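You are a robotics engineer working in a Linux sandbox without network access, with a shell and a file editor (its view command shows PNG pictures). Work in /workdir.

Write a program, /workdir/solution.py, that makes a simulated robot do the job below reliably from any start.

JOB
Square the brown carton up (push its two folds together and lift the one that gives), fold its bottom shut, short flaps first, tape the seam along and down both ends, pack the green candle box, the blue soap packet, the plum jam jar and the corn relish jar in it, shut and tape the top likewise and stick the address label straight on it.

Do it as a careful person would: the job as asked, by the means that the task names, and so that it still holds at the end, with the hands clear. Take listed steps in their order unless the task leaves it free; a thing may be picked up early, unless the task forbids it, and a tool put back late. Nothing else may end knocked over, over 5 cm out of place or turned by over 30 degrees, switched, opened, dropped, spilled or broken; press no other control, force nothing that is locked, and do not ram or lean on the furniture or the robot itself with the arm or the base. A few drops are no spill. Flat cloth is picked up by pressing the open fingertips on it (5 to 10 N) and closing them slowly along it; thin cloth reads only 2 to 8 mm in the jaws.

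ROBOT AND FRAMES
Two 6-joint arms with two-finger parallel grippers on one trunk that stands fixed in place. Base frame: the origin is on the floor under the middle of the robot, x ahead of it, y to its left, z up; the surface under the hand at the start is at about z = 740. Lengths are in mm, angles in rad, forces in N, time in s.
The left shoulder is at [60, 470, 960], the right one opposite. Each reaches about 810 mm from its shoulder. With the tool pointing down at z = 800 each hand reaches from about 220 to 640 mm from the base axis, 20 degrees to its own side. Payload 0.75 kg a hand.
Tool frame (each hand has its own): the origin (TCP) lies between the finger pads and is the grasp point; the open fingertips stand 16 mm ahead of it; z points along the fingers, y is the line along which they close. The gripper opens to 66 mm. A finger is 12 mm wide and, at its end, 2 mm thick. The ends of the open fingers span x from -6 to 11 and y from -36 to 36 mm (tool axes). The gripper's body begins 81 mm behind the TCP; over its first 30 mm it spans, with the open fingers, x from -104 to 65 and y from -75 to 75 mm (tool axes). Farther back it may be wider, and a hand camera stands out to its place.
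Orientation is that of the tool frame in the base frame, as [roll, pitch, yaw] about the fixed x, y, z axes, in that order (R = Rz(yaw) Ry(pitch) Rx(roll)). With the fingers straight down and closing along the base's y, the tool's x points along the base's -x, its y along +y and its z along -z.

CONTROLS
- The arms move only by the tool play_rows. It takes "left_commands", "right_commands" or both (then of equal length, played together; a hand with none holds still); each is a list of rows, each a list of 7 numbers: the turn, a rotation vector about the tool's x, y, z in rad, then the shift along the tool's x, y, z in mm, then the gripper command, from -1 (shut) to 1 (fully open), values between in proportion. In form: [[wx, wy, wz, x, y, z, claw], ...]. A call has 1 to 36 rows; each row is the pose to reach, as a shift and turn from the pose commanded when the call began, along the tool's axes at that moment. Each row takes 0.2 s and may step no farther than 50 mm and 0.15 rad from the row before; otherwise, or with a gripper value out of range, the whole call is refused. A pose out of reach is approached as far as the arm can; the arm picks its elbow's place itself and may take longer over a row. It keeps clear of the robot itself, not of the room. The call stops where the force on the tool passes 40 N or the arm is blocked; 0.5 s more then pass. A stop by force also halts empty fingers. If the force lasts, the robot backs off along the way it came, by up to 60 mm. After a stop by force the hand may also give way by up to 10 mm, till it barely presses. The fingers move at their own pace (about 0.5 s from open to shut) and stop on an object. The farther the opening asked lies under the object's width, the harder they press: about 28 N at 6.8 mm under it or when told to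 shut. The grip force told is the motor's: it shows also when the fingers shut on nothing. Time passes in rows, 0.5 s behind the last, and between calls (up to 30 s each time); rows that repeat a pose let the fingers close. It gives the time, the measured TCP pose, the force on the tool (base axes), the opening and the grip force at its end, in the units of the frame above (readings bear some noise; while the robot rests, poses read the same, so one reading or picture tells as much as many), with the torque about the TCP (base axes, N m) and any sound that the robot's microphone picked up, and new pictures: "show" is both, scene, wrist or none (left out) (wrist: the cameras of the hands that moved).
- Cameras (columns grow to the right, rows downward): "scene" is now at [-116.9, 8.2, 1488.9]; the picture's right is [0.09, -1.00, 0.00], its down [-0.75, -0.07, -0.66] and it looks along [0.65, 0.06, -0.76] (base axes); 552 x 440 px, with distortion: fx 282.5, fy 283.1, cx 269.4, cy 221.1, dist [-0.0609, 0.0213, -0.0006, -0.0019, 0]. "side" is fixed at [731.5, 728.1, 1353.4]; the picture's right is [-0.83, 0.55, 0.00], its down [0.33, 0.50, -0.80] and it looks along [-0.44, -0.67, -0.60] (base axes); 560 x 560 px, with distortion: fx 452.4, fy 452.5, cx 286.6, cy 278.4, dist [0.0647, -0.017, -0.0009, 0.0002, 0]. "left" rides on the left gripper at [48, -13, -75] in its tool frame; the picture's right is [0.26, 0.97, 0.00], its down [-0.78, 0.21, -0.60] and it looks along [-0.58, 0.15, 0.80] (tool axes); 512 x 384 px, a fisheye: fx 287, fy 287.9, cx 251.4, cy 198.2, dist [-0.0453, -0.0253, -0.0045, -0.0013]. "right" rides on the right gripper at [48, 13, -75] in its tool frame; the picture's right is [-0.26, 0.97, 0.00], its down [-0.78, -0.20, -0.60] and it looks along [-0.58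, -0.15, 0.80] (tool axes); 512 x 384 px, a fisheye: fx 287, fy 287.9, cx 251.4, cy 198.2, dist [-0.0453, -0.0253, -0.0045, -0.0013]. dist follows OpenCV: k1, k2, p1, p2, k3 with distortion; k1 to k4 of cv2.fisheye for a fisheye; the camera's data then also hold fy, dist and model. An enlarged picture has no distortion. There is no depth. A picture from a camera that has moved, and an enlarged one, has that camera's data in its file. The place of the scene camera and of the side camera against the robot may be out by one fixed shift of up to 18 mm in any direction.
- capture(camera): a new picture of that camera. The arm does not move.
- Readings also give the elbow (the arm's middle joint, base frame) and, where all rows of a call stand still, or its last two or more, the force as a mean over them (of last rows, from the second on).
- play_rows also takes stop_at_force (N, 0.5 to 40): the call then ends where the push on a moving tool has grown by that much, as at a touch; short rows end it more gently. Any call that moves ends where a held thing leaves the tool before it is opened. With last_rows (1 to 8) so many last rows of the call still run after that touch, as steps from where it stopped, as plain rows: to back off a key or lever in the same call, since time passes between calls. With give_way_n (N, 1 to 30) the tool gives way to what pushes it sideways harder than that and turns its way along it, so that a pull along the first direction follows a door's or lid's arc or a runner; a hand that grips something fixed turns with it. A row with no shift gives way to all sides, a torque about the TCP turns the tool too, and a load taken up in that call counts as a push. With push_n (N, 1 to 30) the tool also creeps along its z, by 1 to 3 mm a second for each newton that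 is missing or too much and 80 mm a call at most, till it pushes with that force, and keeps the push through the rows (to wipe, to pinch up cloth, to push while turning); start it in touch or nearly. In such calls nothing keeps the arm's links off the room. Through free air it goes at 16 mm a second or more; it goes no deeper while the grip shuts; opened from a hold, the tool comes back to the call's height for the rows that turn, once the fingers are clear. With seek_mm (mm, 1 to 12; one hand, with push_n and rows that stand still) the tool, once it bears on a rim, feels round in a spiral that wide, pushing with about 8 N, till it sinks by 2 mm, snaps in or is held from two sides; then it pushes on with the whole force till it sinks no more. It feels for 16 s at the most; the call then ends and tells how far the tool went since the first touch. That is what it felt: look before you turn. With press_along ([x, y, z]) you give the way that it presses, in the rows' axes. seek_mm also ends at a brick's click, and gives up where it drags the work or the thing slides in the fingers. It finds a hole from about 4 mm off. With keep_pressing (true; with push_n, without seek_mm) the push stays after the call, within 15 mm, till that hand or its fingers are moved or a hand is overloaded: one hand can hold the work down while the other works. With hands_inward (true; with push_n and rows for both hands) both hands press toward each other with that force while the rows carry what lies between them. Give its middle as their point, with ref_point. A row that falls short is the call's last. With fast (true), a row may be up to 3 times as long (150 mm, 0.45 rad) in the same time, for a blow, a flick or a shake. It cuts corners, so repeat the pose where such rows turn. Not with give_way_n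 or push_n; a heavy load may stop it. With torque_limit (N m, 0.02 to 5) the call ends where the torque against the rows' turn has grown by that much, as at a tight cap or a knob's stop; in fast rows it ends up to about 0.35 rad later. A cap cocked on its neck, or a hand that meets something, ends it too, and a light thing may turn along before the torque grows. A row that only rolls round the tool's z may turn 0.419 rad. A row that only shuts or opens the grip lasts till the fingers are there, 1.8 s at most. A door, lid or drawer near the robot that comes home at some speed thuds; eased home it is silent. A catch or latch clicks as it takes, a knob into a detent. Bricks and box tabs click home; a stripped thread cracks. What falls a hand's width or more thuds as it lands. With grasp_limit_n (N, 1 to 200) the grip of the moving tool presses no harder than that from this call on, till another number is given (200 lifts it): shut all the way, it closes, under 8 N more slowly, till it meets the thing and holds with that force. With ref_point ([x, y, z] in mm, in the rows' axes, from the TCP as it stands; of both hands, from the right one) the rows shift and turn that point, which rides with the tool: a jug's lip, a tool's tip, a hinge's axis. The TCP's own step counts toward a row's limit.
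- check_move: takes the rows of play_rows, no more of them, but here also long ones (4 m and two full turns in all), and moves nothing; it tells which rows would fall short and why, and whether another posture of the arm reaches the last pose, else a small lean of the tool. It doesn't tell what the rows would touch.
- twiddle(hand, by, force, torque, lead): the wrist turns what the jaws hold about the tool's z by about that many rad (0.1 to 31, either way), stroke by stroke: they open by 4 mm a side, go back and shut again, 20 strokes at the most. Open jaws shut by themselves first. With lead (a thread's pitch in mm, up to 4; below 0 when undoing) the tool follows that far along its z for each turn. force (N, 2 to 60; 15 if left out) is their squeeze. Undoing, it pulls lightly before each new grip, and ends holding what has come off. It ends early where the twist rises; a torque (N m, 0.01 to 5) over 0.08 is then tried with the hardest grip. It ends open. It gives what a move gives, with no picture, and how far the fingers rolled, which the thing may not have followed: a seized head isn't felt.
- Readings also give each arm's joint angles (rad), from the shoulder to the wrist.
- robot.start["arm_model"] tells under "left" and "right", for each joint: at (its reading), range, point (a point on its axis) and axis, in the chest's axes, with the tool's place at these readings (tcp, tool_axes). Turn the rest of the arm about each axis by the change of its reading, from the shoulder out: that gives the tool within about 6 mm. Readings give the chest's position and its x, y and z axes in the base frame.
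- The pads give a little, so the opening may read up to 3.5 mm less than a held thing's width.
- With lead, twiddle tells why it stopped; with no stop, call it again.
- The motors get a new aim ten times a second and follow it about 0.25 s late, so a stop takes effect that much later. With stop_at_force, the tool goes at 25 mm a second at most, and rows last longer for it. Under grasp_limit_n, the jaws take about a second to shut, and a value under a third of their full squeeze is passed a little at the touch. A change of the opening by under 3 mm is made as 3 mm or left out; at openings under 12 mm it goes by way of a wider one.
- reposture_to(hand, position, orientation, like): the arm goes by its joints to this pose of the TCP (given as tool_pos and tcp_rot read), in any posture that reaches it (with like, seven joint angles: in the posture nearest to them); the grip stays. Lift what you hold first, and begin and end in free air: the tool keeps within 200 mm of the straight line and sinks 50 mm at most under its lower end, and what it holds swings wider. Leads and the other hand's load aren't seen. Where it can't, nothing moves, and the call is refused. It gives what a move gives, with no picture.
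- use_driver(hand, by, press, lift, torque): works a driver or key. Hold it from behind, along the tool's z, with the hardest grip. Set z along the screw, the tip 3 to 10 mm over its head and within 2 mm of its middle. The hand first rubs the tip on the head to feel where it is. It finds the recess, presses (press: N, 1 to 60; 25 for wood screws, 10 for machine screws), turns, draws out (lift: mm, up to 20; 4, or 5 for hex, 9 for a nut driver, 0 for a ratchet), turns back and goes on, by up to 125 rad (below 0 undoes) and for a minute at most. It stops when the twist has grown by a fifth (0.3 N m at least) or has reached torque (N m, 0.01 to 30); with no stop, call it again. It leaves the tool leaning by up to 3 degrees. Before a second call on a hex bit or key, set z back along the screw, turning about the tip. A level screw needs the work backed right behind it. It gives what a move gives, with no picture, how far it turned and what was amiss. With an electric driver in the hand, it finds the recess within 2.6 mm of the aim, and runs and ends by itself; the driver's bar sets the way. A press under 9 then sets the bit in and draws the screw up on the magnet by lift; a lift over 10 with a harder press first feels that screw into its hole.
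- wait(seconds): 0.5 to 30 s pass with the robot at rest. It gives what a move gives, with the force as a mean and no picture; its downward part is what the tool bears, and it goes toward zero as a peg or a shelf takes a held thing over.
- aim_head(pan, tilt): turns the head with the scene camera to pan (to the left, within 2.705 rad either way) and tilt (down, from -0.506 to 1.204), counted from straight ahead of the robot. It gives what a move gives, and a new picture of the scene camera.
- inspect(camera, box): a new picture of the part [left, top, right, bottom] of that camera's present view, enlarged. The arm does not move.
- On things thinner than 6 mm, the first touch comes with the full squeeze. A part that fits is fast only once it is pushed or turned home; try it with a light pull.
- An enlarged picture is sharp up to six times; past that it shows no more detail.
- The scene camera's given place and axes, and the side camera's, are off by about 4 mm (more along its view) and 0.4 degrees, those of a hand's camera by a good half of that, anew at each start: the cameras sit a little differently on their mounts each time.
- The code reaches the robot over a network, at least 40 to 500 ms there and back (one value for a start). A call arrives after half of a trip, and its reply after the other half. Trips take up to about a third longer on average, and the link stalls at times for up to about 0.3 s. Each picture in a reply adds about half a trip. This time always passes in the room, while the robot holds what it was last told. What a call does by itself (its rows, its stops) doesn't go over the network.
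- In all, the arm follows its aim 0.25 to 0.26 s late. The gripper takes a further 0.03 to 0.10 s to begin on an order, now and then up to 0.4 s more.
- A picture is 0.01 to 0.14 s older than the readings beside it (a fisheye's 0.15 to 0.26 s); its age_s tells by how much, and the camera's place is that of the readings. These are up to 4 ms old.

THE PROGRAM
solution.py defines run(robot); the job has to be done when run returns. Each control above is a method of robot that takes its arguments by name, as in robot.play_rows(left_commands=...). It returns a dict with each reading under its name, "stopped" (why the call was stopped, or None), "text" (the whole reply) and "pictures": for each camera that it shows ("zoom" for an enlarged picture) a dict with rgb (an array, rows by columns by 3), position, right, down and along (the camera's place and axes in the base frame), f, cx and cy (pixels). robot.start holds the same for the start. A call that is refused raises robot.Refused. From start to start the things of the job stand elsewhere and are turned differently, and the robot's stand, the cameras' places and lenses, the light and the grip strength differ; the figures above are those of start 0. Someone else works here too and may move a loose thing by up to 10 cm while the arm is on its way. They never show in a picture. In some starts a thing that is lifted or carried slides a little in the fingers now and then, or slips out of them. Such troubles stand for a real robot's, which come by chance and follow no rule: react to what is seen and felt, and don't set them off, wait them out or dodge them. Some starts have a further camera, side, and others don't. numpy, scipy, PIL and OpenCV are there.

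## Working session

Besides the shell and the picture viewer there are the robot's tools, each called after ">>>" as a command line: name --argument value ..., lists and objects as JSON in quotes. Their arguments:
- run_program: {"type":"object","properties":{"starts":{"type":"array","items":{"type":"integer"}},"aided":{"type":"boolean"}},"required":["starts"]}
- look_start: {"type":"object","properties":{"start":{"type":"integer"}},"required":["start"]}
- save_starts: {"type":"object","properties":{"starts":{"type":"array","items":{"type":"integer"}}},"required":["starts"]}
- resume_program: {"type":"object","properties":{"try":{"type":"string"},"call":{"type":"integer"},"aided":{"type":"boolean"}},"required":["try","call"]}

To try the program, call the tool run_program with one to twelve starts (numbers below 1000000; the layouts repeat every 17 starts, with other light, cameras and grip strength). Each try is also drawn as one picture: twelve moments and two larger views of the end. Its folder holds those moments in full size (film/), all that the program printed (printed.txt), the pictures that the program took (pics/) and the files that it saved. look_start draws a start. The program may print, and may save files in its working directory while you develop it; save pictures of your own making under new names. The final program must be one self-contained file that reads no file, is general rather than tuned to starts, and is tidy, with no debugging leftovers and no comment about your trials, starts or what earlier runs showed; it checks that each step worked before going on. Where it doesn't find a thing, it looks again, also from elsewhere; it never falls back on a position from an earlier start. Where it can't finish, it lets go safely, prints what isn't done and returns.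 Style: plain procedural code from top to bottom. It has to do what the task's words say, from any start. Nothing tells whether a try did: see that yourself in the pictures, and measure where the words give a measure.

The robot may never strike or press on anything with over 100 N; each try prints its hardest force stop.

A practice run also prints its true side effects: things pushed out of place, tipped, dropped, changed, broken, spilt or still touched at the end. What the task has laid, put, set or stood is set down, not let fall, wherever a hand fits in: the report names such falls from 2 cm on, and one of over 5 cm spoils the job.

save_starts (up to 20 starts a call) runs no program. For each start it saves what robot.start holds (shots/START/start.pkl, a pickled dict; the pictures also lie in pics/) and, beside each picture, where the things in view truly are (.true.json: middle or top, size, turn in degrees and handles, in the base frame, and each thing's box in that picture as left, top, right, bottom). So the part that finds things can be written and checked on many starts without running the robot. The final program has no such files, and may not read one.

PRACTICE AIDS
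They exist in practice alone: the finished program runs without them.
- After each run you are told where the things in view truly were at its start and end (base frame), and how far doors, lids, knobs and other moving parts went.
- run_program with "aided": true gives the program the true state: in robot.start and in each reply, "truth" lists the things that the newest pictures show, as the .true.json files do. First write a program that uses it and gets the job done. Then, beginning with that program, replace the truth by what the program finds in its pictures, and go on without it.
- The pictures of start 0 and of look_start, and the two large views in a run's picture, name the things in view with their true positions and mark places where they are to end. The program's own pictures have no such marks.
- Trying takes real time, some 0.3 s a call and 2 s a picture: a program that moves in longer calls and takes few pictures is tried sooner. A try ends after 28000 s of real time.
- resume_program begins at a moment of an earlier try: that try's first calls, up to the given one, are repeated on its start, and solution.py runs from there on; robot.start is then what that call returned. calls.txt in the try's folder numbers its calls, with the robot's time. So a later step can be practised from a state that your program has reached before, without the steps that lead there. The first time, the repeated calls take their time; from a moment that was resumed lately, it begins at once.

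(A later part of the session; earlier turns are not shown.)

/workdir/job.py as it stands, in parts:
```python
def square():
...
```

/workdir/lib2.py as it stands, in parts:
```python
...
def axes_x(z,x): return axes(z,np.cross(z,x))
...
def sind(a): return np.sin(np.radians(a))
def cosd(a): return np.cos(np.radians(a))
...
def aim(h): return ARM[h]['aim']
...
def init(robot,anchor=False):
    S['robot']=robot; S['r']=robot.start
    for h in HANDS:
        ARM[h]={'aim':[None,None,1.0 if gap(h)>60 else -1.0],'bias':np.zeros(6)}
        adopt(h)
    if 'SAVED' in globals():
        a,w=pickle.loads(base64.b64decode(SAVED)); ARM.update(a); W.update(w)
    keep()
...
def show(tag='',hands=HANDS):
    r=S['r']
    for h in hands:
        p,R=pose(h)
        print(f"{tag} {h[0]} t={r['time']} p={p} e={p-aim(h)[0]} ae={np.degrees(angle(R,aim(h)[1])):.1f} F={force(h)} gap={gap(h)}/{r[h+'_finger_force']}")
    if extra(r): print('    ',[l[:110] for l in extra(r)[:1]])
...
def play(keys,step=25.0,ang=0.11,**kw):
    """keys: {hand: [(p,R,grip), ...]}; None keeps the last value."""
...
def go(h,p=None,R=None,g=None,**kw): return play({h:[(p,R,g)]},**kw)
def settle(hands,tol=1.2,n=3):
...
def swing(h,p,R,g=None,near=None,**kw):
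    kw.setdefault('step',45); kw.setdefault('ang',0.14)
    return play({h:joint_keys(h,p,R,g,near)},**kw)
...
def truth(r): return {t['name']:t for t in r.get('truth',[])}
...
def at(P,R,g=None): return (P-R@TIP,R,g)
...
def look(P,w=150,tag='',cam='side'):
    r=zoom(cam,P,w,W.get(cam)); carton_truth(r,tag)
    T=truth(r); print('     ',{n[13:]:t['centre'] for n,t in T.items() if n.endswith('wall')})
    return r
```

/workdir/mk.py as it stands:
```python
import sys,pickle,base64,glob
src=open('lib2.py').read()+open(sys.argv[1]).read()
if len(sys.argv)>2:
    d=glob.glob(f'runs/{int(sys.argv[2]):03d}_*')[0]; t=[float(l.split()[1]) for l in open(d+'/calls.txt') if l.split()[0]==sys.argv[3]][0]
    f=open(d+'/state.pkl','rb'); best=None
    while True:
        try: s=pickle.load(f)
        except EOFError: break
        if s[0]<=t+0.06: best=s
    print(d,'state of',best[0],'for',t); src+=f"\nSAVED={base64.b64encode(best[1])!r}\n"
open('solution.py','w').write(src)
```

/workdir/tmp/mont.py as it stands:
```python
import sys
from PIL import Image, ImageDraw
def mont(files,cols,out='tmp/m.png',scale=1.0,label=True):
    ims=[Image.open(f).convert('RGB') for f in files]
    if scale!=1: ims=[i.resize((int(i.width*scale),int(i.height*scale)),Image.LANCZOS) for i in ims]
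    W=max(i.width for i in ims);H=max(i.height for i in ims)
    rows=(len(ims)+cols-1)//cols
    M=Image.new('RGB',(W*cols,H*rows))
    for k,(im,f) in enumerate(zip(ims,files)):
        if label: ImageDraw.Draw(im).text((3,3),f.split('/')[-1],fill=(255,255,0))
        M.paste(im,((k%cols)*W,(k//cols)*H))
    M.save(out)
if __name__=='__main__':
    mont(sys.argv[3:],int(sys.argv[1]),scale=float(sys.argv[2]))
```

View /workdir/start0/pics/000_side.png

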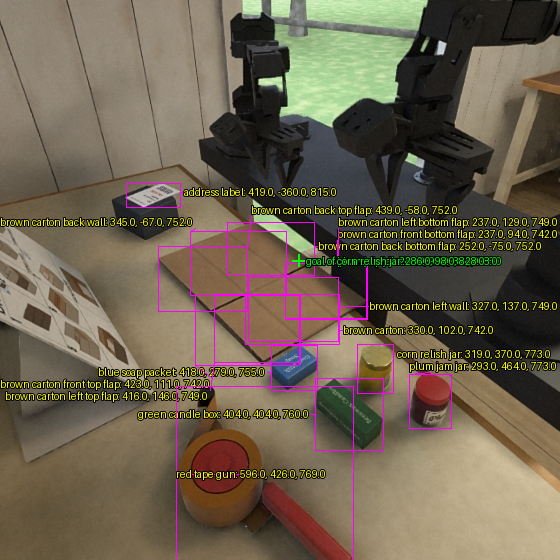

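```bash
cd /workdir && cat runs/026_start3/printed.txt | cut -c1-400; cat runs/026_start3/calls.txt | cut -c1-120 | head -70; ls runs/026_start3/pics; cat shots/3/pics/000_side.true.json | head -c 6000
```

```text
 TRUTH c=[410.0, -77.0, 742.0] yaw=-89.0 tilt=0 z=[740.0, 743.0]  bw=143 fbf=0 lbf=0 ltf=0 lw=37 rbf=-0 rtf=-0 rw=37
      {'left wall': [410.0, -24.0, 796.0], 'right wall': [412.0, -267.0, 793.0], 'back wall': [412.0, -213.0, 847.0]}
!! 61.6 ['stopped in row 6 (right hand): the held thing left the tool; the commanded pose is now the measured one']
vee l t=61.6 p=[398.   58.1 761.4] e=[0. 0. 0.] ae=0.0 F=[-1.   2.1  4.3] gap=0.0/18.2
vee r t=61.6 p=[ 404.9 -330.3  843.9] e=[0. 0. 0.] ae=0.0 F=[-0.7 -6.1  0.7] gap=21.4/18.1
     ['stopped in row 6 (right hand): the held thing left the tool; the commanded pose is now the measured one']
 TRUTH c=[412.0, -78.0, 745.0] yaw=-89.0 tilt=1 z=[740.0, 749.0]  bbf=0 btf=0 bw=148 lbf=0 ltf=0 lw=32 rbf=-0 rtf=-0 rw=32
      {'right wall': [414.0, -269.0, 795.0], 'left wall': [411.0, -27.0, 793.0], 'back wall': [413.0, -219.0, 843.0]}
98 l t=65.3 p=[397.8   1.6 757.9] e=[4.1 4.  3.6] ae=0.7 F=[-6.2 15.7  5.9] gap=0.0/18.4
98 r t=65.3 p=[ 409.3 -242.1  913.8] e=[ 6.6 -8.2  2.5] ae=2.3 F=[-0.8 -9.3  1.2] gap=42.5/4.1
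 TRUTH c=[419.0, -149.0, 742.0] yaw=-88.0 tilt=0 z=[740.0, 745.0]  bbf=0 btf=0 bw=80 lbf=0 ltf=0 lw=100 rbf=-0 rtf=-0 rw=100
      {'left wall': [413.0, -13.0, 828.0], 'right wall': [423.0, -256.0, 828.0], 'back wall': [418.0, -120.0, 914.0]}
top 120 l t=69.2 p=[391.5  95.4 834.7] e=[-0.5 -1.2  3.4] ae=0.6 F=[ 4.6 -3.2 -2.4] gap=0.0/18.2
top 120 r t=69.2 p=[ 405.2 -175.9  896. ] e=[ 3.5 -1.5  3.1] ae=1.6 F=[-4.  -3.2  1. ] gap=45.6/0.3
 TRUTH c=[417.0, -138.0, 742.0] yaw=-88.0 tilt=0 z=[740.0, 743.0]  bbf=0 btf=0 bw=59 lbf=0 ltf=0 lw=121 rbf=-0 rtf=-0 rw=121
      {'left wall': [411.0, 27.0, 816.0], 'right wall': [419.0, -216.0, 818.0], 'back wall': [414.0, -51.0, 891.0]}
!! 75.2 ['stopped in row 3 (right hand): the held thing left the tool; the commanded pose is now the measured one']
free l t=75.2 p=[395.5  -3.3 758.7] e=[ 1.8 -0.9  4.4] ae=0.5 F=[-0.5  1.3 -0.9] gap=0.0/18.3
free r t=75.2 p=[ 404.1 -257.6  921.7] e=[0. 0. 0.] ae=0.0 F=[-0.2  0.   0.8] gap=41.7/0.1
     ['stopped in row 3 (right hand): the held thing left the tool; the commanded pose is now the measured one']
 TRUTH c=[418.0, -145.0, 742.0] yaw=-89.0 tilt=0 z=[740.0, 743.0]  bbf=0 bw=87 fbf=0 lbf=0 ltf=0 lw=93 rbf=-0 rtf=-0 rw=93
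      {'left wall': [415.0, -19.0, 829.0], 'right wall': [420.0, -263.0, 829.0], 'back wall': [418.0, -137.0, 915.0]}
top 140 l t=86.2 p=[389.4 189.3 909. ] e=[-1.   2.7  7.7] ae=0.8 F=[ 3.4 -2.3 -2. ] gap=0.0/18.5
top 140 r t=86.2 p=[ 410.3 -131.8  872.8] e=[ 9.4 -1.4 13.7] ae=2.2 F=[-5.6 -7.1 10.3] gap=49.9/0.1
 TRUTH c=[424.0, -128.0, 742.0] yaw=-89.0 tilt=0 z=[740.0, 743.0]  bbf=0 btf=0 bw=45 fbf=0 ftf=0 lw=135 rbf=-0 rtf=-0 rw=135
      {'right wall': [425.0, -189.0, 805.0], 'back wall': [422.0, -7.0, 865.0], 'left wall': [420.0, 54.0, 802.0]}
free l t=97.0 p=[396.7  -3.4 764.6] e=[ 3.  -1.  10.3] ae=1.1 F=[-4.1  3.9  1.9] gap=0.0/18.5
free r t=97.0 p=[ 407.  -380.5  868.5] e=[ 1.7 -1.5  4.1] ae=0.8 F=[-3.3  0.1  2.4] gap=26.5/0.3
 TRUTH c=[425.0, -138.0, 742.0] yaw=-89.0 tilt=0 z=[740.0, 743.0]  bbf=0 bw=133 fbf=0 lbf=-0 ltf=-0 lw=47 rbf=-0 rtf=-0 rw=47
      {'left wall': [424.0, -74.0, 807.0], 'right wall': [427.0, -317.0, 805.0], 'back wall': [426.0, -253.0, 870.0]}
!! 109.1 ['stopped in row 36 (right hand): the force on the tool passed its limit at 40 N (the readings are from after the stop); the commanded pose is now the measured one']
top 160 l t=109.1 p=[387.5 272.4 976.3] e=[0. 0. 0.] ae=0.0 F=[0.3 0.5 2.2] gap=0.0/18.4
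top 160 r t=109.1 p=[423.4 -92.8 875.6] e=[0. 0. 0.] ae=0.0 F=[4.5 3.4 4.8] gap=49.9/0.6
     ['stopped in row 36 (right hand): the force on the tool passed its limit at 40 N (the readings are from after th']
 TRUTH c=[441.0, -90.0, 742.0] yaw=-91.0 tilt=0 z=[740.0, 743.0]  bbf=0 btf=0 bw=45 fbf=0 ftf=0 lw=135 rbf=-0 rtf=-0 rw=135
      {'right wall': [440.0, -151.0, 805.0], 'back wall': [444.0, 31.0, 865.0], 'left wall': [445.0, 92.0, 802.0]}
!! 119.6 ['stopped in row 16 (left hand): the force on the tool passed its limit at 40 N (the readings are from after the stop); the commanded pose is now the measured one']
free l t=123.2 p=[400.4   3.4 758.3] e=[ 0.  -0.1  0.1] ae=0.2 F=[ 1.5 -1.4  1.5] gap=0.0/0.1
free r t=123.2 p=[ 405.7 -383.9  863. ] e=[ 0.4 -4.9 -1.4] ae=1.2 F=[-4.3  1.3  1.9] gap=26.5/0.1
 TRUTH c=[427.0, -150.0, 742.0] yaw=-91.0 tilt=0 z=[740.0, 743.0]  fbf=1 ftf=0 lbf=-0 ltf=-0 lw=93 rbf=-0 rtf=-0 rw=93
      {'left wall': [429.0, -24.0, 829.0], 'right wall': [425.0, -268.0, 829.0]}
1 4.4 s play_rows
2 5.3 s play_rows
3 6.2 s play_rows
4 7.1 s play_rows
5 7.9 s play_rows
6 8.8 s play_rows
7 9.6 s play_rows
8 10.5 s play_rows
9 12.2 s play_rows
10 16.6 s play_rows
11 19.1 s play_rows
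12 19.2 s inspect
13 39.9 s wait
14 42.4 s play_rows
15 46.9 s play_rows
16 47.1 s inspect
17 47.3 s capture
18 48.6 s play_rows
19 55.9 s play_rows
20 56.7 s play_rows
21 57.7 s play_rows
22 58.6 s play_rows
23 58.7 s inspect
24 61.6 s play_rows
25 61.7 s inspect
26 65.3 s play_rows
27 65.4 s inspect
28 69.2 s play_rows
29 69.3 s inspect
30 71.6 s play_rows
31 73.7 s play_rows
32 75.2 s play_rows
33 75.4 s inspect
34 81.1 s play_rows
35 86.2 s play_rows
36 86.3 s inspect
37 90.0 s play_rows
38 93.4 s play_rows
39 97.0 s play_rows
40 97.2 s inspect
41 101.1 s play_rows
42 109.1 s play_rows
43 109.2 s inspect
44 115.4 s play_rows
45 119.6 s play_rows
46 123.2 s play_rows
47 123.4 s inspect
48 127.3 s play_rows
025_zoom.json
025_zoom.png
026_side.json
026_side.png
033_zoom.json
033_zoom.png
036_zoom.json
036_zoom.png
038_zoom.json
038_zoom.png
041_zoom.json
041_zoom.png
046_zoom.json
046_zoom.png
051_zoom.json
051_zoom.png
056_zoom.json
056_zoom.png
061_zoom.json
061_zoom.png
067_zoom.json
067_zoom.png
{"time_s": 0.0, "things": [{"name": "brown carton", "centre": [415.0, 5.0, 742.0], "size": [240.0, 101.0, 4.0], "yaw": -90.0, "tilt": 0, "foot_top_z": [740.0, 743.0], "box": [226, 303, 325, 360]}, {"name": "green candle box", "centre": [415.0, 325.0, 760.0], "size": [100.0, 40.0, 40.0], "yaw": 98.0, "tilt": 0, "foot_top_z": [740.0, 780.0], "box": [350, 383, 426, 455]}, {"name": "brown carton inside", "top": [370.0, 5.0, 828.0], "size": [228.0, 158.0], "yaw": -90.0}, {"name": "blue soap packet", "centre": [410.0, 198.0, 755.0], "size": [70.0, 45.0, 30.0], "yaw": -4.0, "tilt": 0, "foot_top_z": [740.0, 770.0], "box": [308, 344, 358, 388]}, {"name": "plum jam jar", "centre": [311.0, 368.0, 773.0], "size": [52.0, 52.0, 67.0], "yaw": 159.0, "tilt": 0, "foot_top_z": [740.0, 807.0],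 "box": [436, 369, 482, 425]}, {"name": "corn relish jar", "centre": [305.0, 205.0, 773.0], "size": [52.0, 52.0, 67.0], "yaw": -90.0, "tilt": 0, "foot_top_z": [740.0, 807.0], "box": [365, 310, 399, 357]}, {"name": "address label", "centre": [495.0, -400.0, 815.0], "size": [76.0, 114.0, 0.0], "yaw": -90.0, "tilt": 0, "foot_top_z": [814.0, 816.0], "box": [103, 192, 164, 219]}, {"name": "red tape gun", "centre": [550.0, 306.0, 769.0], "size": [307.0, 125.0, 58.0], "yaw": -82.0, "tilt": 0, "foot_top_z": [740.0, 798.0], "handles": [[520.0, 396.0, 769.0]], "box": [243, 358, 416, 539]}, {"name": "brown carton front bottom flap", "centre": [321.0, 5.0, 742.0], "handles": [[286.0, 44.0, 742.0]], "moves": "turns", "axis": [0.0, 1.0, 0.0], "pivot": [364.0, 5.0, 742.0], "now": 0.0, "shut_open": [90.0, 0.0], "box": [271, 270, 358, 333]}, {"name": "brown carton left bottom flap", "centre": [325.0, 40.0, 749.0], "handles": [[290.0, 13.0, 750.0]], "moves": "turns", "axis": [0.0, -1.0, 0.03], "pivot": [368.0, 40.0, 749.0], "now": 0.0, "shut_open": [90.0, 0.0], "box": [270, 270, 357, 332]}, {"name": "brown carton back bottom flap", "centre": [321.0, -165.0, 752.0], "handles": [[286.0, -204.0, 752.0]], "moves": "turns", "axis": [0.0, -1.0, 0.0], "pivot": [364.0, -165.0, 752.0], "now": 0.0, "shut_open": [90.0, 0.0], "box": [213, 222, 304, 283]}, {"name": "brown carton left wall", "centre": [415.0, 40.0, 749.0], "moves": "turns", "axis": [-1.0, 0.0, 0.0], "pivot": [415.0, -45.0, 750.0], "now": 2.0, "shut_open": [90.0, 0.0], "box": [230, 284, 324, 357]}, {"name": "brown carton back wall", "centre": [415.0, -165.0, 752.0], "moves": "turns", "axis": [-1.0, 0.0, 0.0], "pivot": [415.0, -285.0, 750.0], "now": 178.0, "shut_open": [90.0, 0.0], "box": [172, 232, 271, 303]}, {"name": "brown carton left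 top flap", "centre": [505.0, 40.0, 749.0], "handles": [[540.0, 40.0, 749.0]], "moves": "turns", "axis": [0.0, 1.0, -0.03], "pivot": [462.0, 40.0, 749.0], "now": 0.0, "shut_open": [90.0, 0.0], "box": [190, 303, 280, 379]}, {"name": "brown carton front top flap", "centre": [509.0, 5.0, 742.0], "handles": [[544.0, 5.0, 742.0]], "moves": "turns", "axis": [0.0, -1.0, 0.0], "pivot": [466.0, 5.0, 742.0], "now": 0.0, "shut_open": [90.0, 0.0], "box": [172, 303, 279, 382]}, {"name": "brown carton back top flap", "centre": [509.0, -165.0, 752.0], "handles": [[544.0, -165.0, 752.0]], "moves": "turns", "axis": [0.0, 1.0, 0.0], "pivot": [466.0, -165.0, 752.0], "now": 0.0, "shut_open": [90.0, 0.0], "box": [136, 247, 227, 320]}]}
```

```bash
cd /workdir
cat > e2.py <<'EOF'
def frame():
    T=truth(look(W.get('c',np.array([410,-140,800.]))+Z*50,200)); c=np.array(T['brown carton']['centre'])
    yaw=np.radians(T['brown carton']['yaw']); u=-np.array([np.cos(yaw),np.sin(yaw),0]); W['c']=c
    return c,u,np.cross(u,Z),T
def run(robot):
    init(robot)
    c,u,a,T=frame()
    go('right',aim('right')[0]-u*22-Z*5); show('hold')
    play({'left':[(aim('left')[0]+u*30+Z*10,),(aim('left')[0]+u*60+Z*150,)]})
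    c,u,a,T=frame()
    H=c+120*u-47*a; H[2]=860
    def key(f,off=0,r=62):
        d=-a*cosd(f)-u*sind(f); n=u*cosd(f)-a*sind(f); y=np.interp(f,[0,90,130],[0,42,60])
        z=(-u*cosd(y)+a*sind(y))*cosd(15)-Z*sind(15)
        return at(H+r*d+(3+off)*n,axes_x(z,-Z),-1)
    swing('left',*key(0,50)); go('left',*key(0,10)); settle(['left']); show('beside'); frame()
    for top in (45,90,115):
        play({'left':[key(f) for f in np.linspace(0,top,8)]},step=12); show(f'top {top}'); frame()
        play({'left':[key(f,4) for f in np.linspace(top,0,8)]},step=12); show('free'); frame()
    play({'left':[key(f) for f in np.linspace(0,92,8)]},step=12); show('92'); frame()
    play({'right':[(aim('right')[0]+Z*8,),(aim('right')[0]-u*30+Z*20,),(aim('right')[0]-u*100+Z*50,)]},step=8); show('right off'); frame()
    play({'left':[key(f,4) for f in np.linspace(92,0,8)]},step=12); show('free'); frame()
EOF
python3 mk.py e2.py 26 26
```

```text
runs/026_start3 state of 65.3 for 65.3
```

>>> resume_program --try "026_start3" --call 26 --aided true

```text
start 3: the program ran to its end; ended at 111 s after 26 calls; force stops 0; side effects: none; picture: runs/027_start3/film.png
truly, at the start (base frame, mm): brown carton middle [415.0, 5.0, 742.0], turned -90.0 degrees; green candle box middle [415.0, 325.0, 760.0], turned 98.0 degrees; brown carton inside top [370.0, 5.0, 828.0], turned -90.0 degrees; blue soap packet middle [410.0, 198.0, 755.0], turned -4.0 degrees; plum jam jar middle [311.0, 368.0, 773.0], turned 159.0 degrees; corn relish jar middle [305.0, 205.0, 773.0], turned -90.0 degrees; address label middle [495.0, -400.0, 815.0], turned -90.0 degrees; red tape gun middle [550.0, 306.0, 769.0], turned -82.0 degrees; brown carton front bottom flap middle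 [321.0, 5.0, 742.0], turned to 0.0 degrees (shut 90.0, open 0.0); brown carton left bottom flap middle [325.0, 40.0, 749.0], turned to 0.0 degrees (shut 90.0, open 0.0); brown carton back bottom flap middle [321.0, -165.0, 752.0], turned to 0.0 degrees (shut 90.0, open 0.0); brown carton left wall middle [415.0, 40.0, 749.0], turned to 2.0 degrees (shut 90.0, open 0.0); brown carton back wall middle [415.0, -165.0, 752.0], turned to 178.0 degrees (shut 90.0, open 0.0); brown carton left top flap middle [505.0, 40.0, 749.0], turned to 0.0 degrees (shut 90.0, open 0.0); brown carton front top flap middle [509.0, 5.0, 742.0], turned to 0.0 degrees (shut 90.0, open 0.0); brown carton back top flap middle [509.0, -165.0, 752.0], turned to 0.0 degrees (shut 90.0, open 0.0)
truly, at the end (base frame, mm): brown carton middle [459.0, -139.0, 742.0], turned -104.0 degrees; green candle box middle [415.0, 325.0, 760.0], turned 98.0 degrees; brown carton inside top [417.0, -129.0, 829.0], turned -104.0 degrees; blue soap packet middle [468.0, 235.0, 755.0], turned -4.0 degrees; plum jam jar middle [311.0, 368.0, 773.0], turned 159.0 degrees; corn relish jar middle [305.0, 205.0, 773.0], turned -90.0 degrees; address label middle [495.0, -400.0, 815.0], turned -90.0 degrees; brown carton left bottom flap middle [403.0, -33.0, 827.0], turned to 36.5 degrees (shut 90.0, open 0.0); brown carton back bottom flap middle [366.0, -131.0, 915.0], turned to 1.5 degrees (shut 90.0, open 0.0); brown carton right wall middle [429.0, -265.0, 829.0], turned to 85.0 degrees (shut 90.0, open 0.0); brown carton front bottom flap middle [368.0, -116.0, 742.0], turned to -0.9 degrees (shut 90.0, open 0.0); brown carton right top flap middle [516.0, -286.0, 828.0], turned to -0.0 degrees (shut 90.0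, open 0.0); brown carton right bottom flap middle [341.0, -243.0, 829.0], turned to -0.0 degrees (shut 90.0, open 0.0); brown carton left wall middle [488.0, -28.0, 829.0], turned to 85.0 degrees (shut 90.0, open 0.0); brown carton back wall middle [457.0, -154.0, 915.0], turned to 95.0 degrees (shut 90.0, open 0.0); label feeder middle [521.0, -400.0, 777.0], turned -90.0 degrees
truly, parts that move: brown carton front bottom flap turns from 90 (shut) to 0 (open) degrees: 0 at the start, -0.9 to 0.4 on the way, -0.9 at the end; brown carton left bottom flap turns from 90 (shut) to 0 (open) degrees: 0 at the start, 0 to 73.5 on the way, 36.5 at the end; brown carton back bottom flap turns from 90 (shut) to 0 (open) degrees: 0 at the start, -0.9 to 1.5 on the way, 1.5 at the end; brown carton left wall turns from 90 (shut) to 0 (open) degrees: 2 at the start, 2 to 100.4 on the way, 85 at the end; brown carton back wall turns from 90 (shut) to 0 (open) degrees: 178 at the start, 79.6 to 178 on the way, 95 at the end; brown carton left top flap turns from 90 (shut) to 0 (open) degrees: 0 at the start, 0 to 0 on the way, 0 at the end; brown carton front top flap turns from 90 (shut) to 0 (open) degrees: 0 at the start, 0 to 0.1 on the way, 0.1 at the end; brown carton back top flap turns from 90 (shut) to 0 (open) degrees: 0 at the start, 0 to 0 on the way, 0 at the end
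 p=[ 408.6 -260.   916.9] e=[ 5.1 -4.1 10.6] ae=2.4 F=[ 4.  -0.8  3.1] gap=42.1/1.8
 TRUTH c=[429.0, -141.0, 742.0] yaw=-89.0 tilt=0 z=[740.0, 744.0]  bbf=-1 btf=0 bw=90 fbf=0 lbf=36 lw=90 rbf=-0 rtf=-0 rw=90
      {'right wall': [431.0, -263.0, 829.0], 'back wall': [428.0, -141.0, 916.0], 'left wall': [425.0, -19.0, 829.0]}
top 115 l t=94.9 p=[380.9 -79.6 870.4] e=[-0.8 -0.4  1.4] ae=0.6 F=[-2.3  4.   2.4] gap=0.0/18.4
top 115 r t=94.9 p=[ 407.  -258.1  917. ] e=[ 3.5 -2.2 10.7] ae=2.1 F=[2.6 1.6 1.4] gap=41.3/0.8
 TRUTH c=[459.0, -141.0, 742.0] yaw=-104.0 tilt=0 z=[740.0, 744.0]  bbf=2 btf=0 bw=93 fbf=-0 lbf=54 lw=87 rbf=-0 rtf=-0 rw=87
      {'right wall': [430.0, -263.0, 829.0], 'back wall': [457.0, -149.0, 915.0], 'left wall': [487.0, -26.0, 829.0]}
free l t=98.7 p=[307.1 -12.5 870.3] e=[ 2.  -0.8  1.3] ae=0.6 F=[-1.5  1.5 -0.5] gap=0.0/18.2
free r t=98.7 p=[ 406.8 -258.1  916.9] e=[ 3.3 -2.2 10.6] ae=2.1 F=[ 2.2 -0.2  2.1] gap=41.3/0.1
 TRUTH c=[460.0, -140.0, 742.0] yaw=-104.0 tilt=0 z=[740.0, 743.0]  bbf=2 btf=0 bw=93 fbf=0 lbf=36 lw=87 rbf=-0 rtf=-0 rw=87
      {'right wall': [430.0, -263.0, 828.0], 'back wall': [458.0, -149.0, 915.0], 'left wall': [488.0, -26.0, 829.0]}
92 l t=102.7 p=[360.8 -82.7 870.6] e=[1.6 0.  1.6] ae=0.5 F=[-1.1  4.5  2.4] gap=0.0/18.5
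92 r t=102.7 p=[ 406.8 -258.1  916.8] e=[ 3.3 -2.2 10.5] ae=2.1 F=[2.  0.8 1.1] gap=41.3/0.0
 TRUTH c=[460.0, -140.0, 742.0] yaw=-104.0 tilt=0 z=[740.0, 743.0]  bbf=2 btf=0 bw=93 fbf=0 lbf=36 lw=87 rbf=-0 rtf=-0 rw=87
      {'right wall': [430.0, -263.0, 828.0], 'back wall': [458.0, -149.0, 915.0], 'left wall': [488.0, -26.0, 829.0]}
right off l t=106.8 p=[360.9 -82.7 870.4] e=[1.7 0.  1.4] ae=0.6 F=[-1.2  4.8  1.6] gap=0.0/18.6
right off r t=106.8 p=[ 407.  -358.4  959.3] e=[ 0.  -2.6  3. ] ae=1.1 F=[ 0.3 -0.2 -2.9] gap=44.1/0.0
 TRUTH c=[459.0, -139.0, 742.0] yaw=-104.0 tilt=0 z=[740.0, 744.0]  bbf=2 btf=0 bw=95 fbf=-1 lbf=36 lw=85 rbf=-0 rtf=-0 rw=85
      {'back wall': [457.0, -154.0, 915.0], 'left wall': [488.0, -28.0, 829.0], 'right wall': [429.0, -265.0, 829.0]}
free l t=110.6 p=[307.4 -11.8 868.7] e=[ 2.3 -0.1 -0.3] ae=0.4 F=[-1.4  2.1 -0.8] gap=0.0/18.1
free r t=110.6 p=[ 407.3 -359.   960. ] e=[ 0.3 -3.2  3.7] ae=1.1 F=[-0.7  0.9 -3.4] gap=44.1/0.2
 TRUTH c=[459.0, -139.0, 742.0] yaw=-104.0 tilt=0 z=[740.0, 744.0]  bbf=2 bw=95 fbf=-1 lbf=36 lw=85 rbf=-0 rtf=-0 rw=85
      {'right wall': [429.0, -265.0, 829.0], 'left wall': [488.0, -28.0, 829.0], 'back wall': [457.0, -154.0, 915.0]}
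```

```bash
cd /workdir && grep -v "^      {" runs/027_start3/printed.txt | cut -c1-200 | head -32; ls runs/027_start3/pics/*.png; python3 tmp/mont.py 4 0.7 $(ls runs/027_start3/pics/*zoom.png | tail -12)
```

```text
 TRUTH c=[419.0, -149.0, 742.0] yaw=-88.0 tilt=0 z=[740.0, 745.0]  bbf=0 btf=0 bw=80 lbf=0 ltf=0 lw=100 rbf=-0 rtf=-0 rw=100
hold l t=66.3 p=[392.8  -4.3 758.9] e=[-0.9 -1.9  4.6] ae=0.3 F=[-3.2  3.2  2. ] gap=0.0/18.2
hold r t=66.3 p=[ 408.8 -255.7  916.2] e=[5.3 0.2 9.9] ae=1.8 F=[5.6 1.6 5. ] gap=41.7/1.7
 TRUTH c=[419.0, -149.0, 742.0] yaw=-88.0 tilt=0 z=[740.0, 744.0]  bbf=0 btf=0 bw=85 lbf=0 ltf=0 lw=95 rbf=-0 rtf=-0 rw=95
beside l t=78.4 p=[304.6  -5.8 869.1] e=[-0.3 -0.1  0.1] ae=0.2 F=[ 1.5 -0.6  1.5] gap=0.0/18.0
beside r t=78.4 p=[ 409.  -257.3  915.8] e=[ 5.5 -1.4  9.5] ae=1.8 F=[5.5 0.4 4.5] gap=41.7/1.5
 TRUTH c=[418.0, -149.0, 742.0] yaw=-88.0 tilt=0 z=[740.0, 744.0]  bbf=0 btf=0 bw=85 fbf=0 lbf=4 lw=95 rbf=-0 rtf=-0 rw=95
top 45 l t=80.8 p=[319.3 -60.5 866.5] e=[ 1.5  0.5 -2.5] ae=0.4 F=[-3.8  8.3  2.3] gap=0.0/18.2
top 45 r t=80.8 p=[ 409.  -259.3  916.1] e=[ 5.5 -3.4  9.8] ae=2.0 F=[ 5.6 -2.6  5.5] gap=41.7/1.1
 TRUTH c=[418.0, -149.0, 742.0] yaw=-88.0 tilt=0 z=[740.0, 743.0]  bbf=-1 btf=0 bw=86 fbf=0 lbf=49 lw=94 rbf=-0 rtf=-0 rw=94
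free l t=83.3 p=[306.6 -12.6 869.4] e=[ 1.5 -0.9  0.4] ae=0.6 F=[-2.4  2.7  0.4] gap=0.0/18.3
free r t=83.3 p=[ 408.8 -258.6  916.3] e=[ 5.3 -2.7 10. ] ae=2.0 F=[5.6 0.1 4.9] gap=41.7/1.8
 TRUTH c=[418.0, -149.0, 742.0] yaw=-88.0 tilt=0 z=[740.0, 744.0]  bbf=-1 btf=0 bw=86 fbf=0 lbf=22 lw=94 rbf=-0 rtf=-0 rw=94
top 90 l t=87.2 p=[352.8 -81.8 863.5] e=[-4.4  0.8 -5.5] ae=0.6 F=[-8.8 17.   1.8] gap=0.0/18.0
top 90 r t=87.2 p=[ 412.9 -267.1  916.6] e=[  9.4 -11.2  10.3] ae=3.0 F=[  8.4 -11.7   5.4] gap=42.9/4.1
 TRUTH c=[428.0, -142.0, 742.0] yaw=-87.0 tilt=0 z=[740.0, 744.0]  bbf=-1 btf=0 bw=92 fbf=0 lbf=74 lw=88 rbf=-0 rtf=-0 rw=88
free l t=91.0 p=[306.7 -12.2 870.1] e=[ 1.6 -0.5  1.1] ae=0.5 F=[-2.3  2.5 -0.8] gap=0.0/18.6
free r t=91.0 p=[ 408.6 -260.   916.9] e=[ 5.1 -4.1 10.6] ae=2.4 F=[ 4.  -0.8  3.1] gap=42.1/1.8
 TRUTH c=[429.0, -141.0, 742.0] yaw=-89.0 tilt=0 z=[740.0, 744.0]  bbf=-1 btf=0 bw=90 fbf=0 lbf=36 lw=90 rbf=-0 rtf=-0 rw=90
top 115 l t=94.9 p=[380.9 -79.6 870.4] e=[-0.8 -0.4  1.4] ae=0.6 F=[-2.3  4.   2.4] gap=0.0/18.4
top 115 r t=94.9 p=[ 407.  -258.1  917. ] e=[ 3.5 -2.2 10.7] ae=2.1 F=[2.6 1.6 1.4] gap=41.3/0.8
 TRUTH c=[459.0, -141.0, 742.0] yaw=-104.0 tilt=0 z=[740.0, 744.0]  bbf=2 btf=0 bw=93 fbf=-0 lbf=54 lw=87 rbf=-0 rtf=-0 rw=87
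free l t=98.7 p=[307.1 -12.5 870.3] e=[ 2.  -0.8  1.3] ae=0.6 F=[-1.5  1.5 -0.5] gap=0.0/18.2
free r t=98.7 p=[ 406.8 -258.1  916.9] e=[ 3.3 -2.2 10.6] ae=2.1 F=[ 2.2 -0.2  2.1] gap=41.3/0.1
 TRUTH c=[460.0, -140.0, 742.0] yaw=-104.0 tilt=0 z=[740.0, 743.0]  bbf=2 btf=0 bw=93 fbf=0 lbf=36 lw=87 rbf=-0 rtf=-0 rw=87
92 l t=102.7 p=[360.8 -82.7 870.6] e=[1.6 0.  1.6] ae=0.5 F=[-1.1  4.5  2.4] gap=0.0/18.5
92 r t=102.7 p=[ 406.8 -258.1  916.8] e=[ 3.3 -2.2 10.5] ae=2.1 F=[2.  0.8 1.1] gap=41.3/0.0
 TRUTH c=[460.0, -140.0, 742.0] yaw=-104.0 tilt=0 z=[740.0, 743.0]  bbf=2 btf=0 bw=93 fbf=0 lbf=36 lw=87 rbf=-0 rtf=-0 rw=87
right off l t=106.8 p=[360.9 -82.7 870.4] e=[1.7 0.  1.4] ae=0.6 F=[-1.2  4.8  1.6] gap=0.0/18.6
right off r t=106.8 p=[ 407.  -358.4  959.3] e=[ 0.  -2.6  3. ] ae=1.1 F=[ 0.3 -0.2 -2.9] gap=44.1/0.0
 TRUTH c=[459.0, -139.0, 742.0] yaw=-104.0 tilt=0 z=[740.0, 744.0]  bbf=2 btf=0 bw=95 fbf=-1 lbf=36 lw=85 rbf=-0 rtf=-0 rw=85
free l t=110.6 p=[307.4 -11.8 868.7] e=[ 2.3 -0.1 -0.3] ae=0.4 F=[-1.4  2.1 -0.8] gap=0.0/18.1
runs/027_start3/pics/039_zoom.png
runs/027_start3/pics/043_zoom.png
runs/027_start3/pics/048_zoom.png
runs/027_start3/pics/050_zoom.png
runs/027_start3/pics/053_zoom.png
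runs/027_start3/pics/055_zoom.png
runs/027_start3/pics/058_zoom.png
runs/027_start3/pics/060_zoom.png
runs/027_start3/pics/063_zoom.png
runs/027_start3/pics/065_zoom.png
runs/027_start3/pics/068_zoom.png
runs/027_start3/pics/070_zoom.png
```

View /workdir/tmp/m.png

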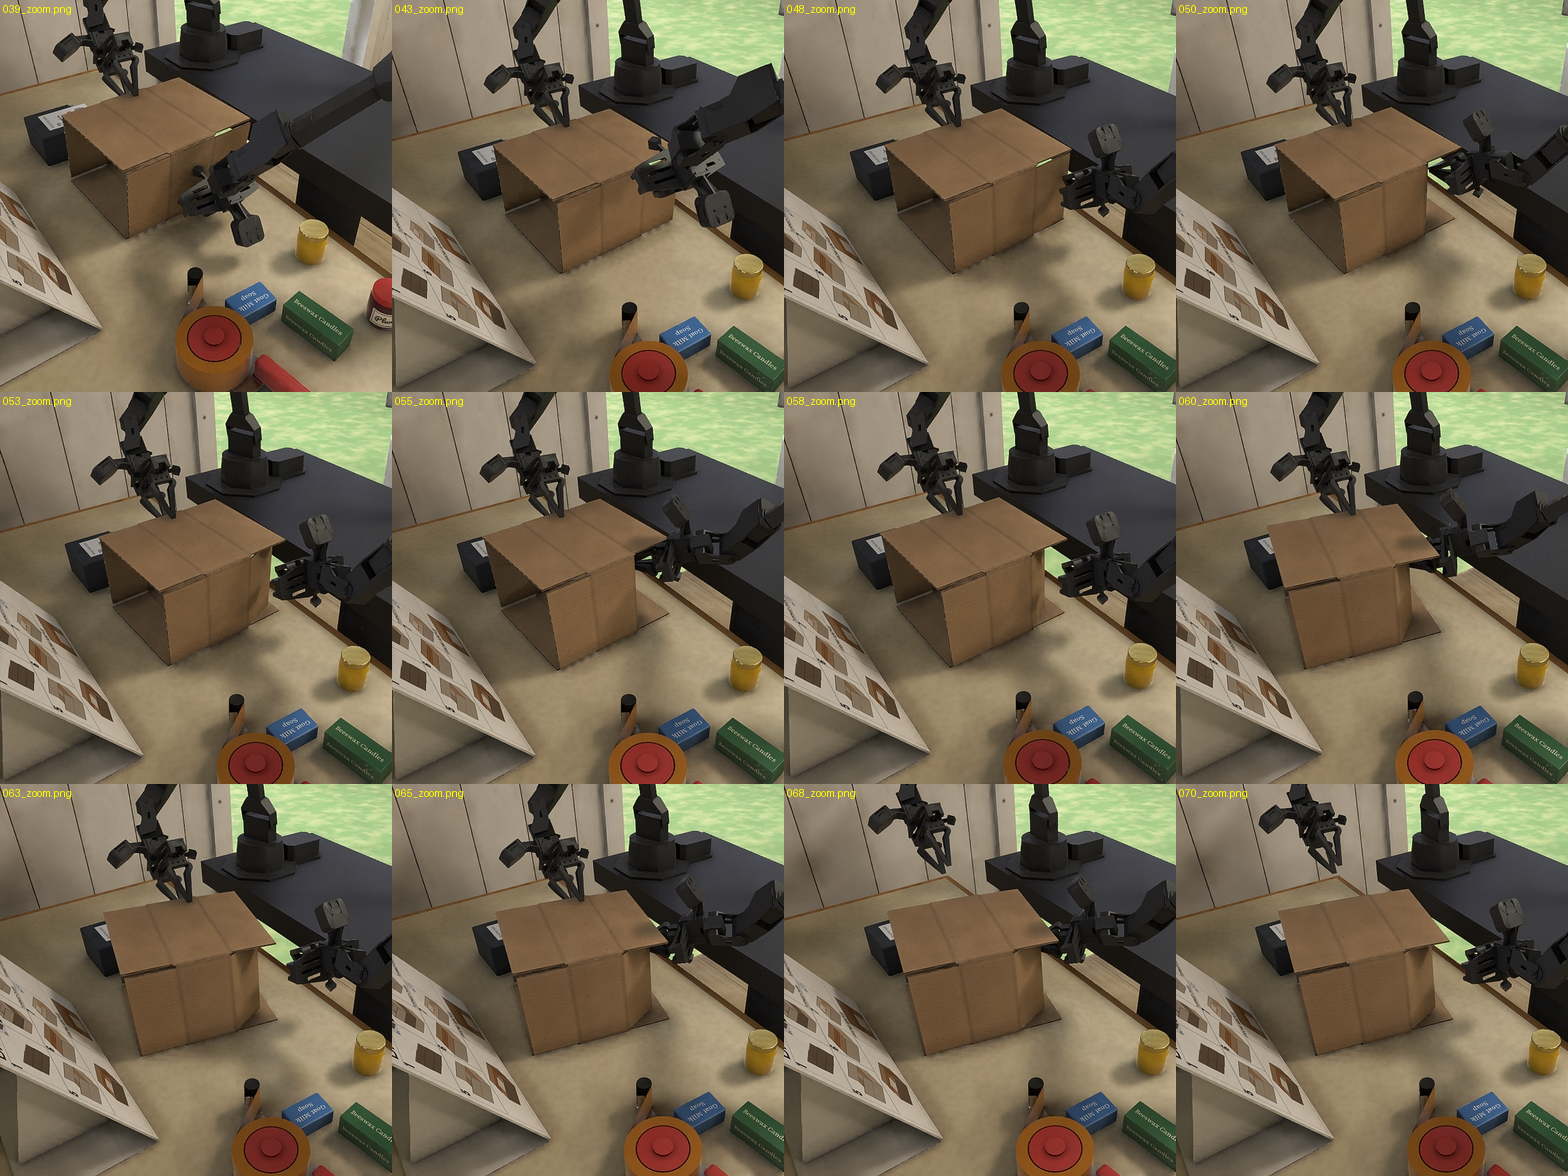

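```bash
cd /workdir
ls runs/; for d in runs/01[6-9]* runs/02[0-2]*; do echo $d $(ls $d/pics | grep png | tr '\n' ' '); done; ls tmp
```

```text
002_start5
003_start5
004_start5
005_start3
006_start3
007_start3
008_start3
009_start3
010_start11
010_start5
011_start3
012_start3
013_start3
014_start3
015_start3
016_start3
017_start3
018_start3
019_start3
020_start3
021_start3
022_start3
023_start3
024_start3
025_start3
026_start3
027_start3
runs/016_start3 000_left.png 000_right.png 000_scene.png 000_side.png 006_left.png 008_left.png 010_left.png 011_zoom.png 012_left.png 013_zoom.png 014_left.png 015_zoom.png 016_left.png 018_zoom.png 023_zoom.png
runs/017_start3 000_left.png 000_right.png 000_scene.png 000_side.png
runs/018_start3 000_left.png 000_right.png 000_scene.png 000_side.png 007_left.png 008_zoom.png 014_left.png 015_zoom.png 021_left.png 022_zoom.png
runs/019_start3 000_left.png 000_right.png 000_scene.png 000_side.png 010_zoom.png 012_zoom.png 015_zoom.png 019_zoom.png 020_left.png 021_zoom.png 022_left.png 023_zoom.png 024_left.png 026_zoom.png 027_left.png 028_zoom.png
runs/020_start3 000_left.png 000_right.png 000_scene.png 000_side.png 030_zoom.png 032_zoom.png 035_zoom.png 037_zoom.png 039_zoom.png 041_zoom.png 044_zoom.png
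runs/021_start3 031_side.png 036_zoom.png 038_zoom.png 040_zoom.png 043_zoom.png 045_zoom.png 047_zoom.png
runs/022_start3 032_side.png 038_zoom.png 042_zoom.png
an.py
m.png
mont.py
summ.py
```

```bash
cd /workdir && python3 tmp/mont.py 3 1.0 runs/016_start3/pics/006_left.png runs/016_start3/pics/008_left.png runs/019_start3/pics/023_zoom.png runs/019_start3/pics/026_zoom.png runs/021_start3/pics/040_zoom.png runs/022_start3/pics/042_zoom.png
```

```text
(no output)
```

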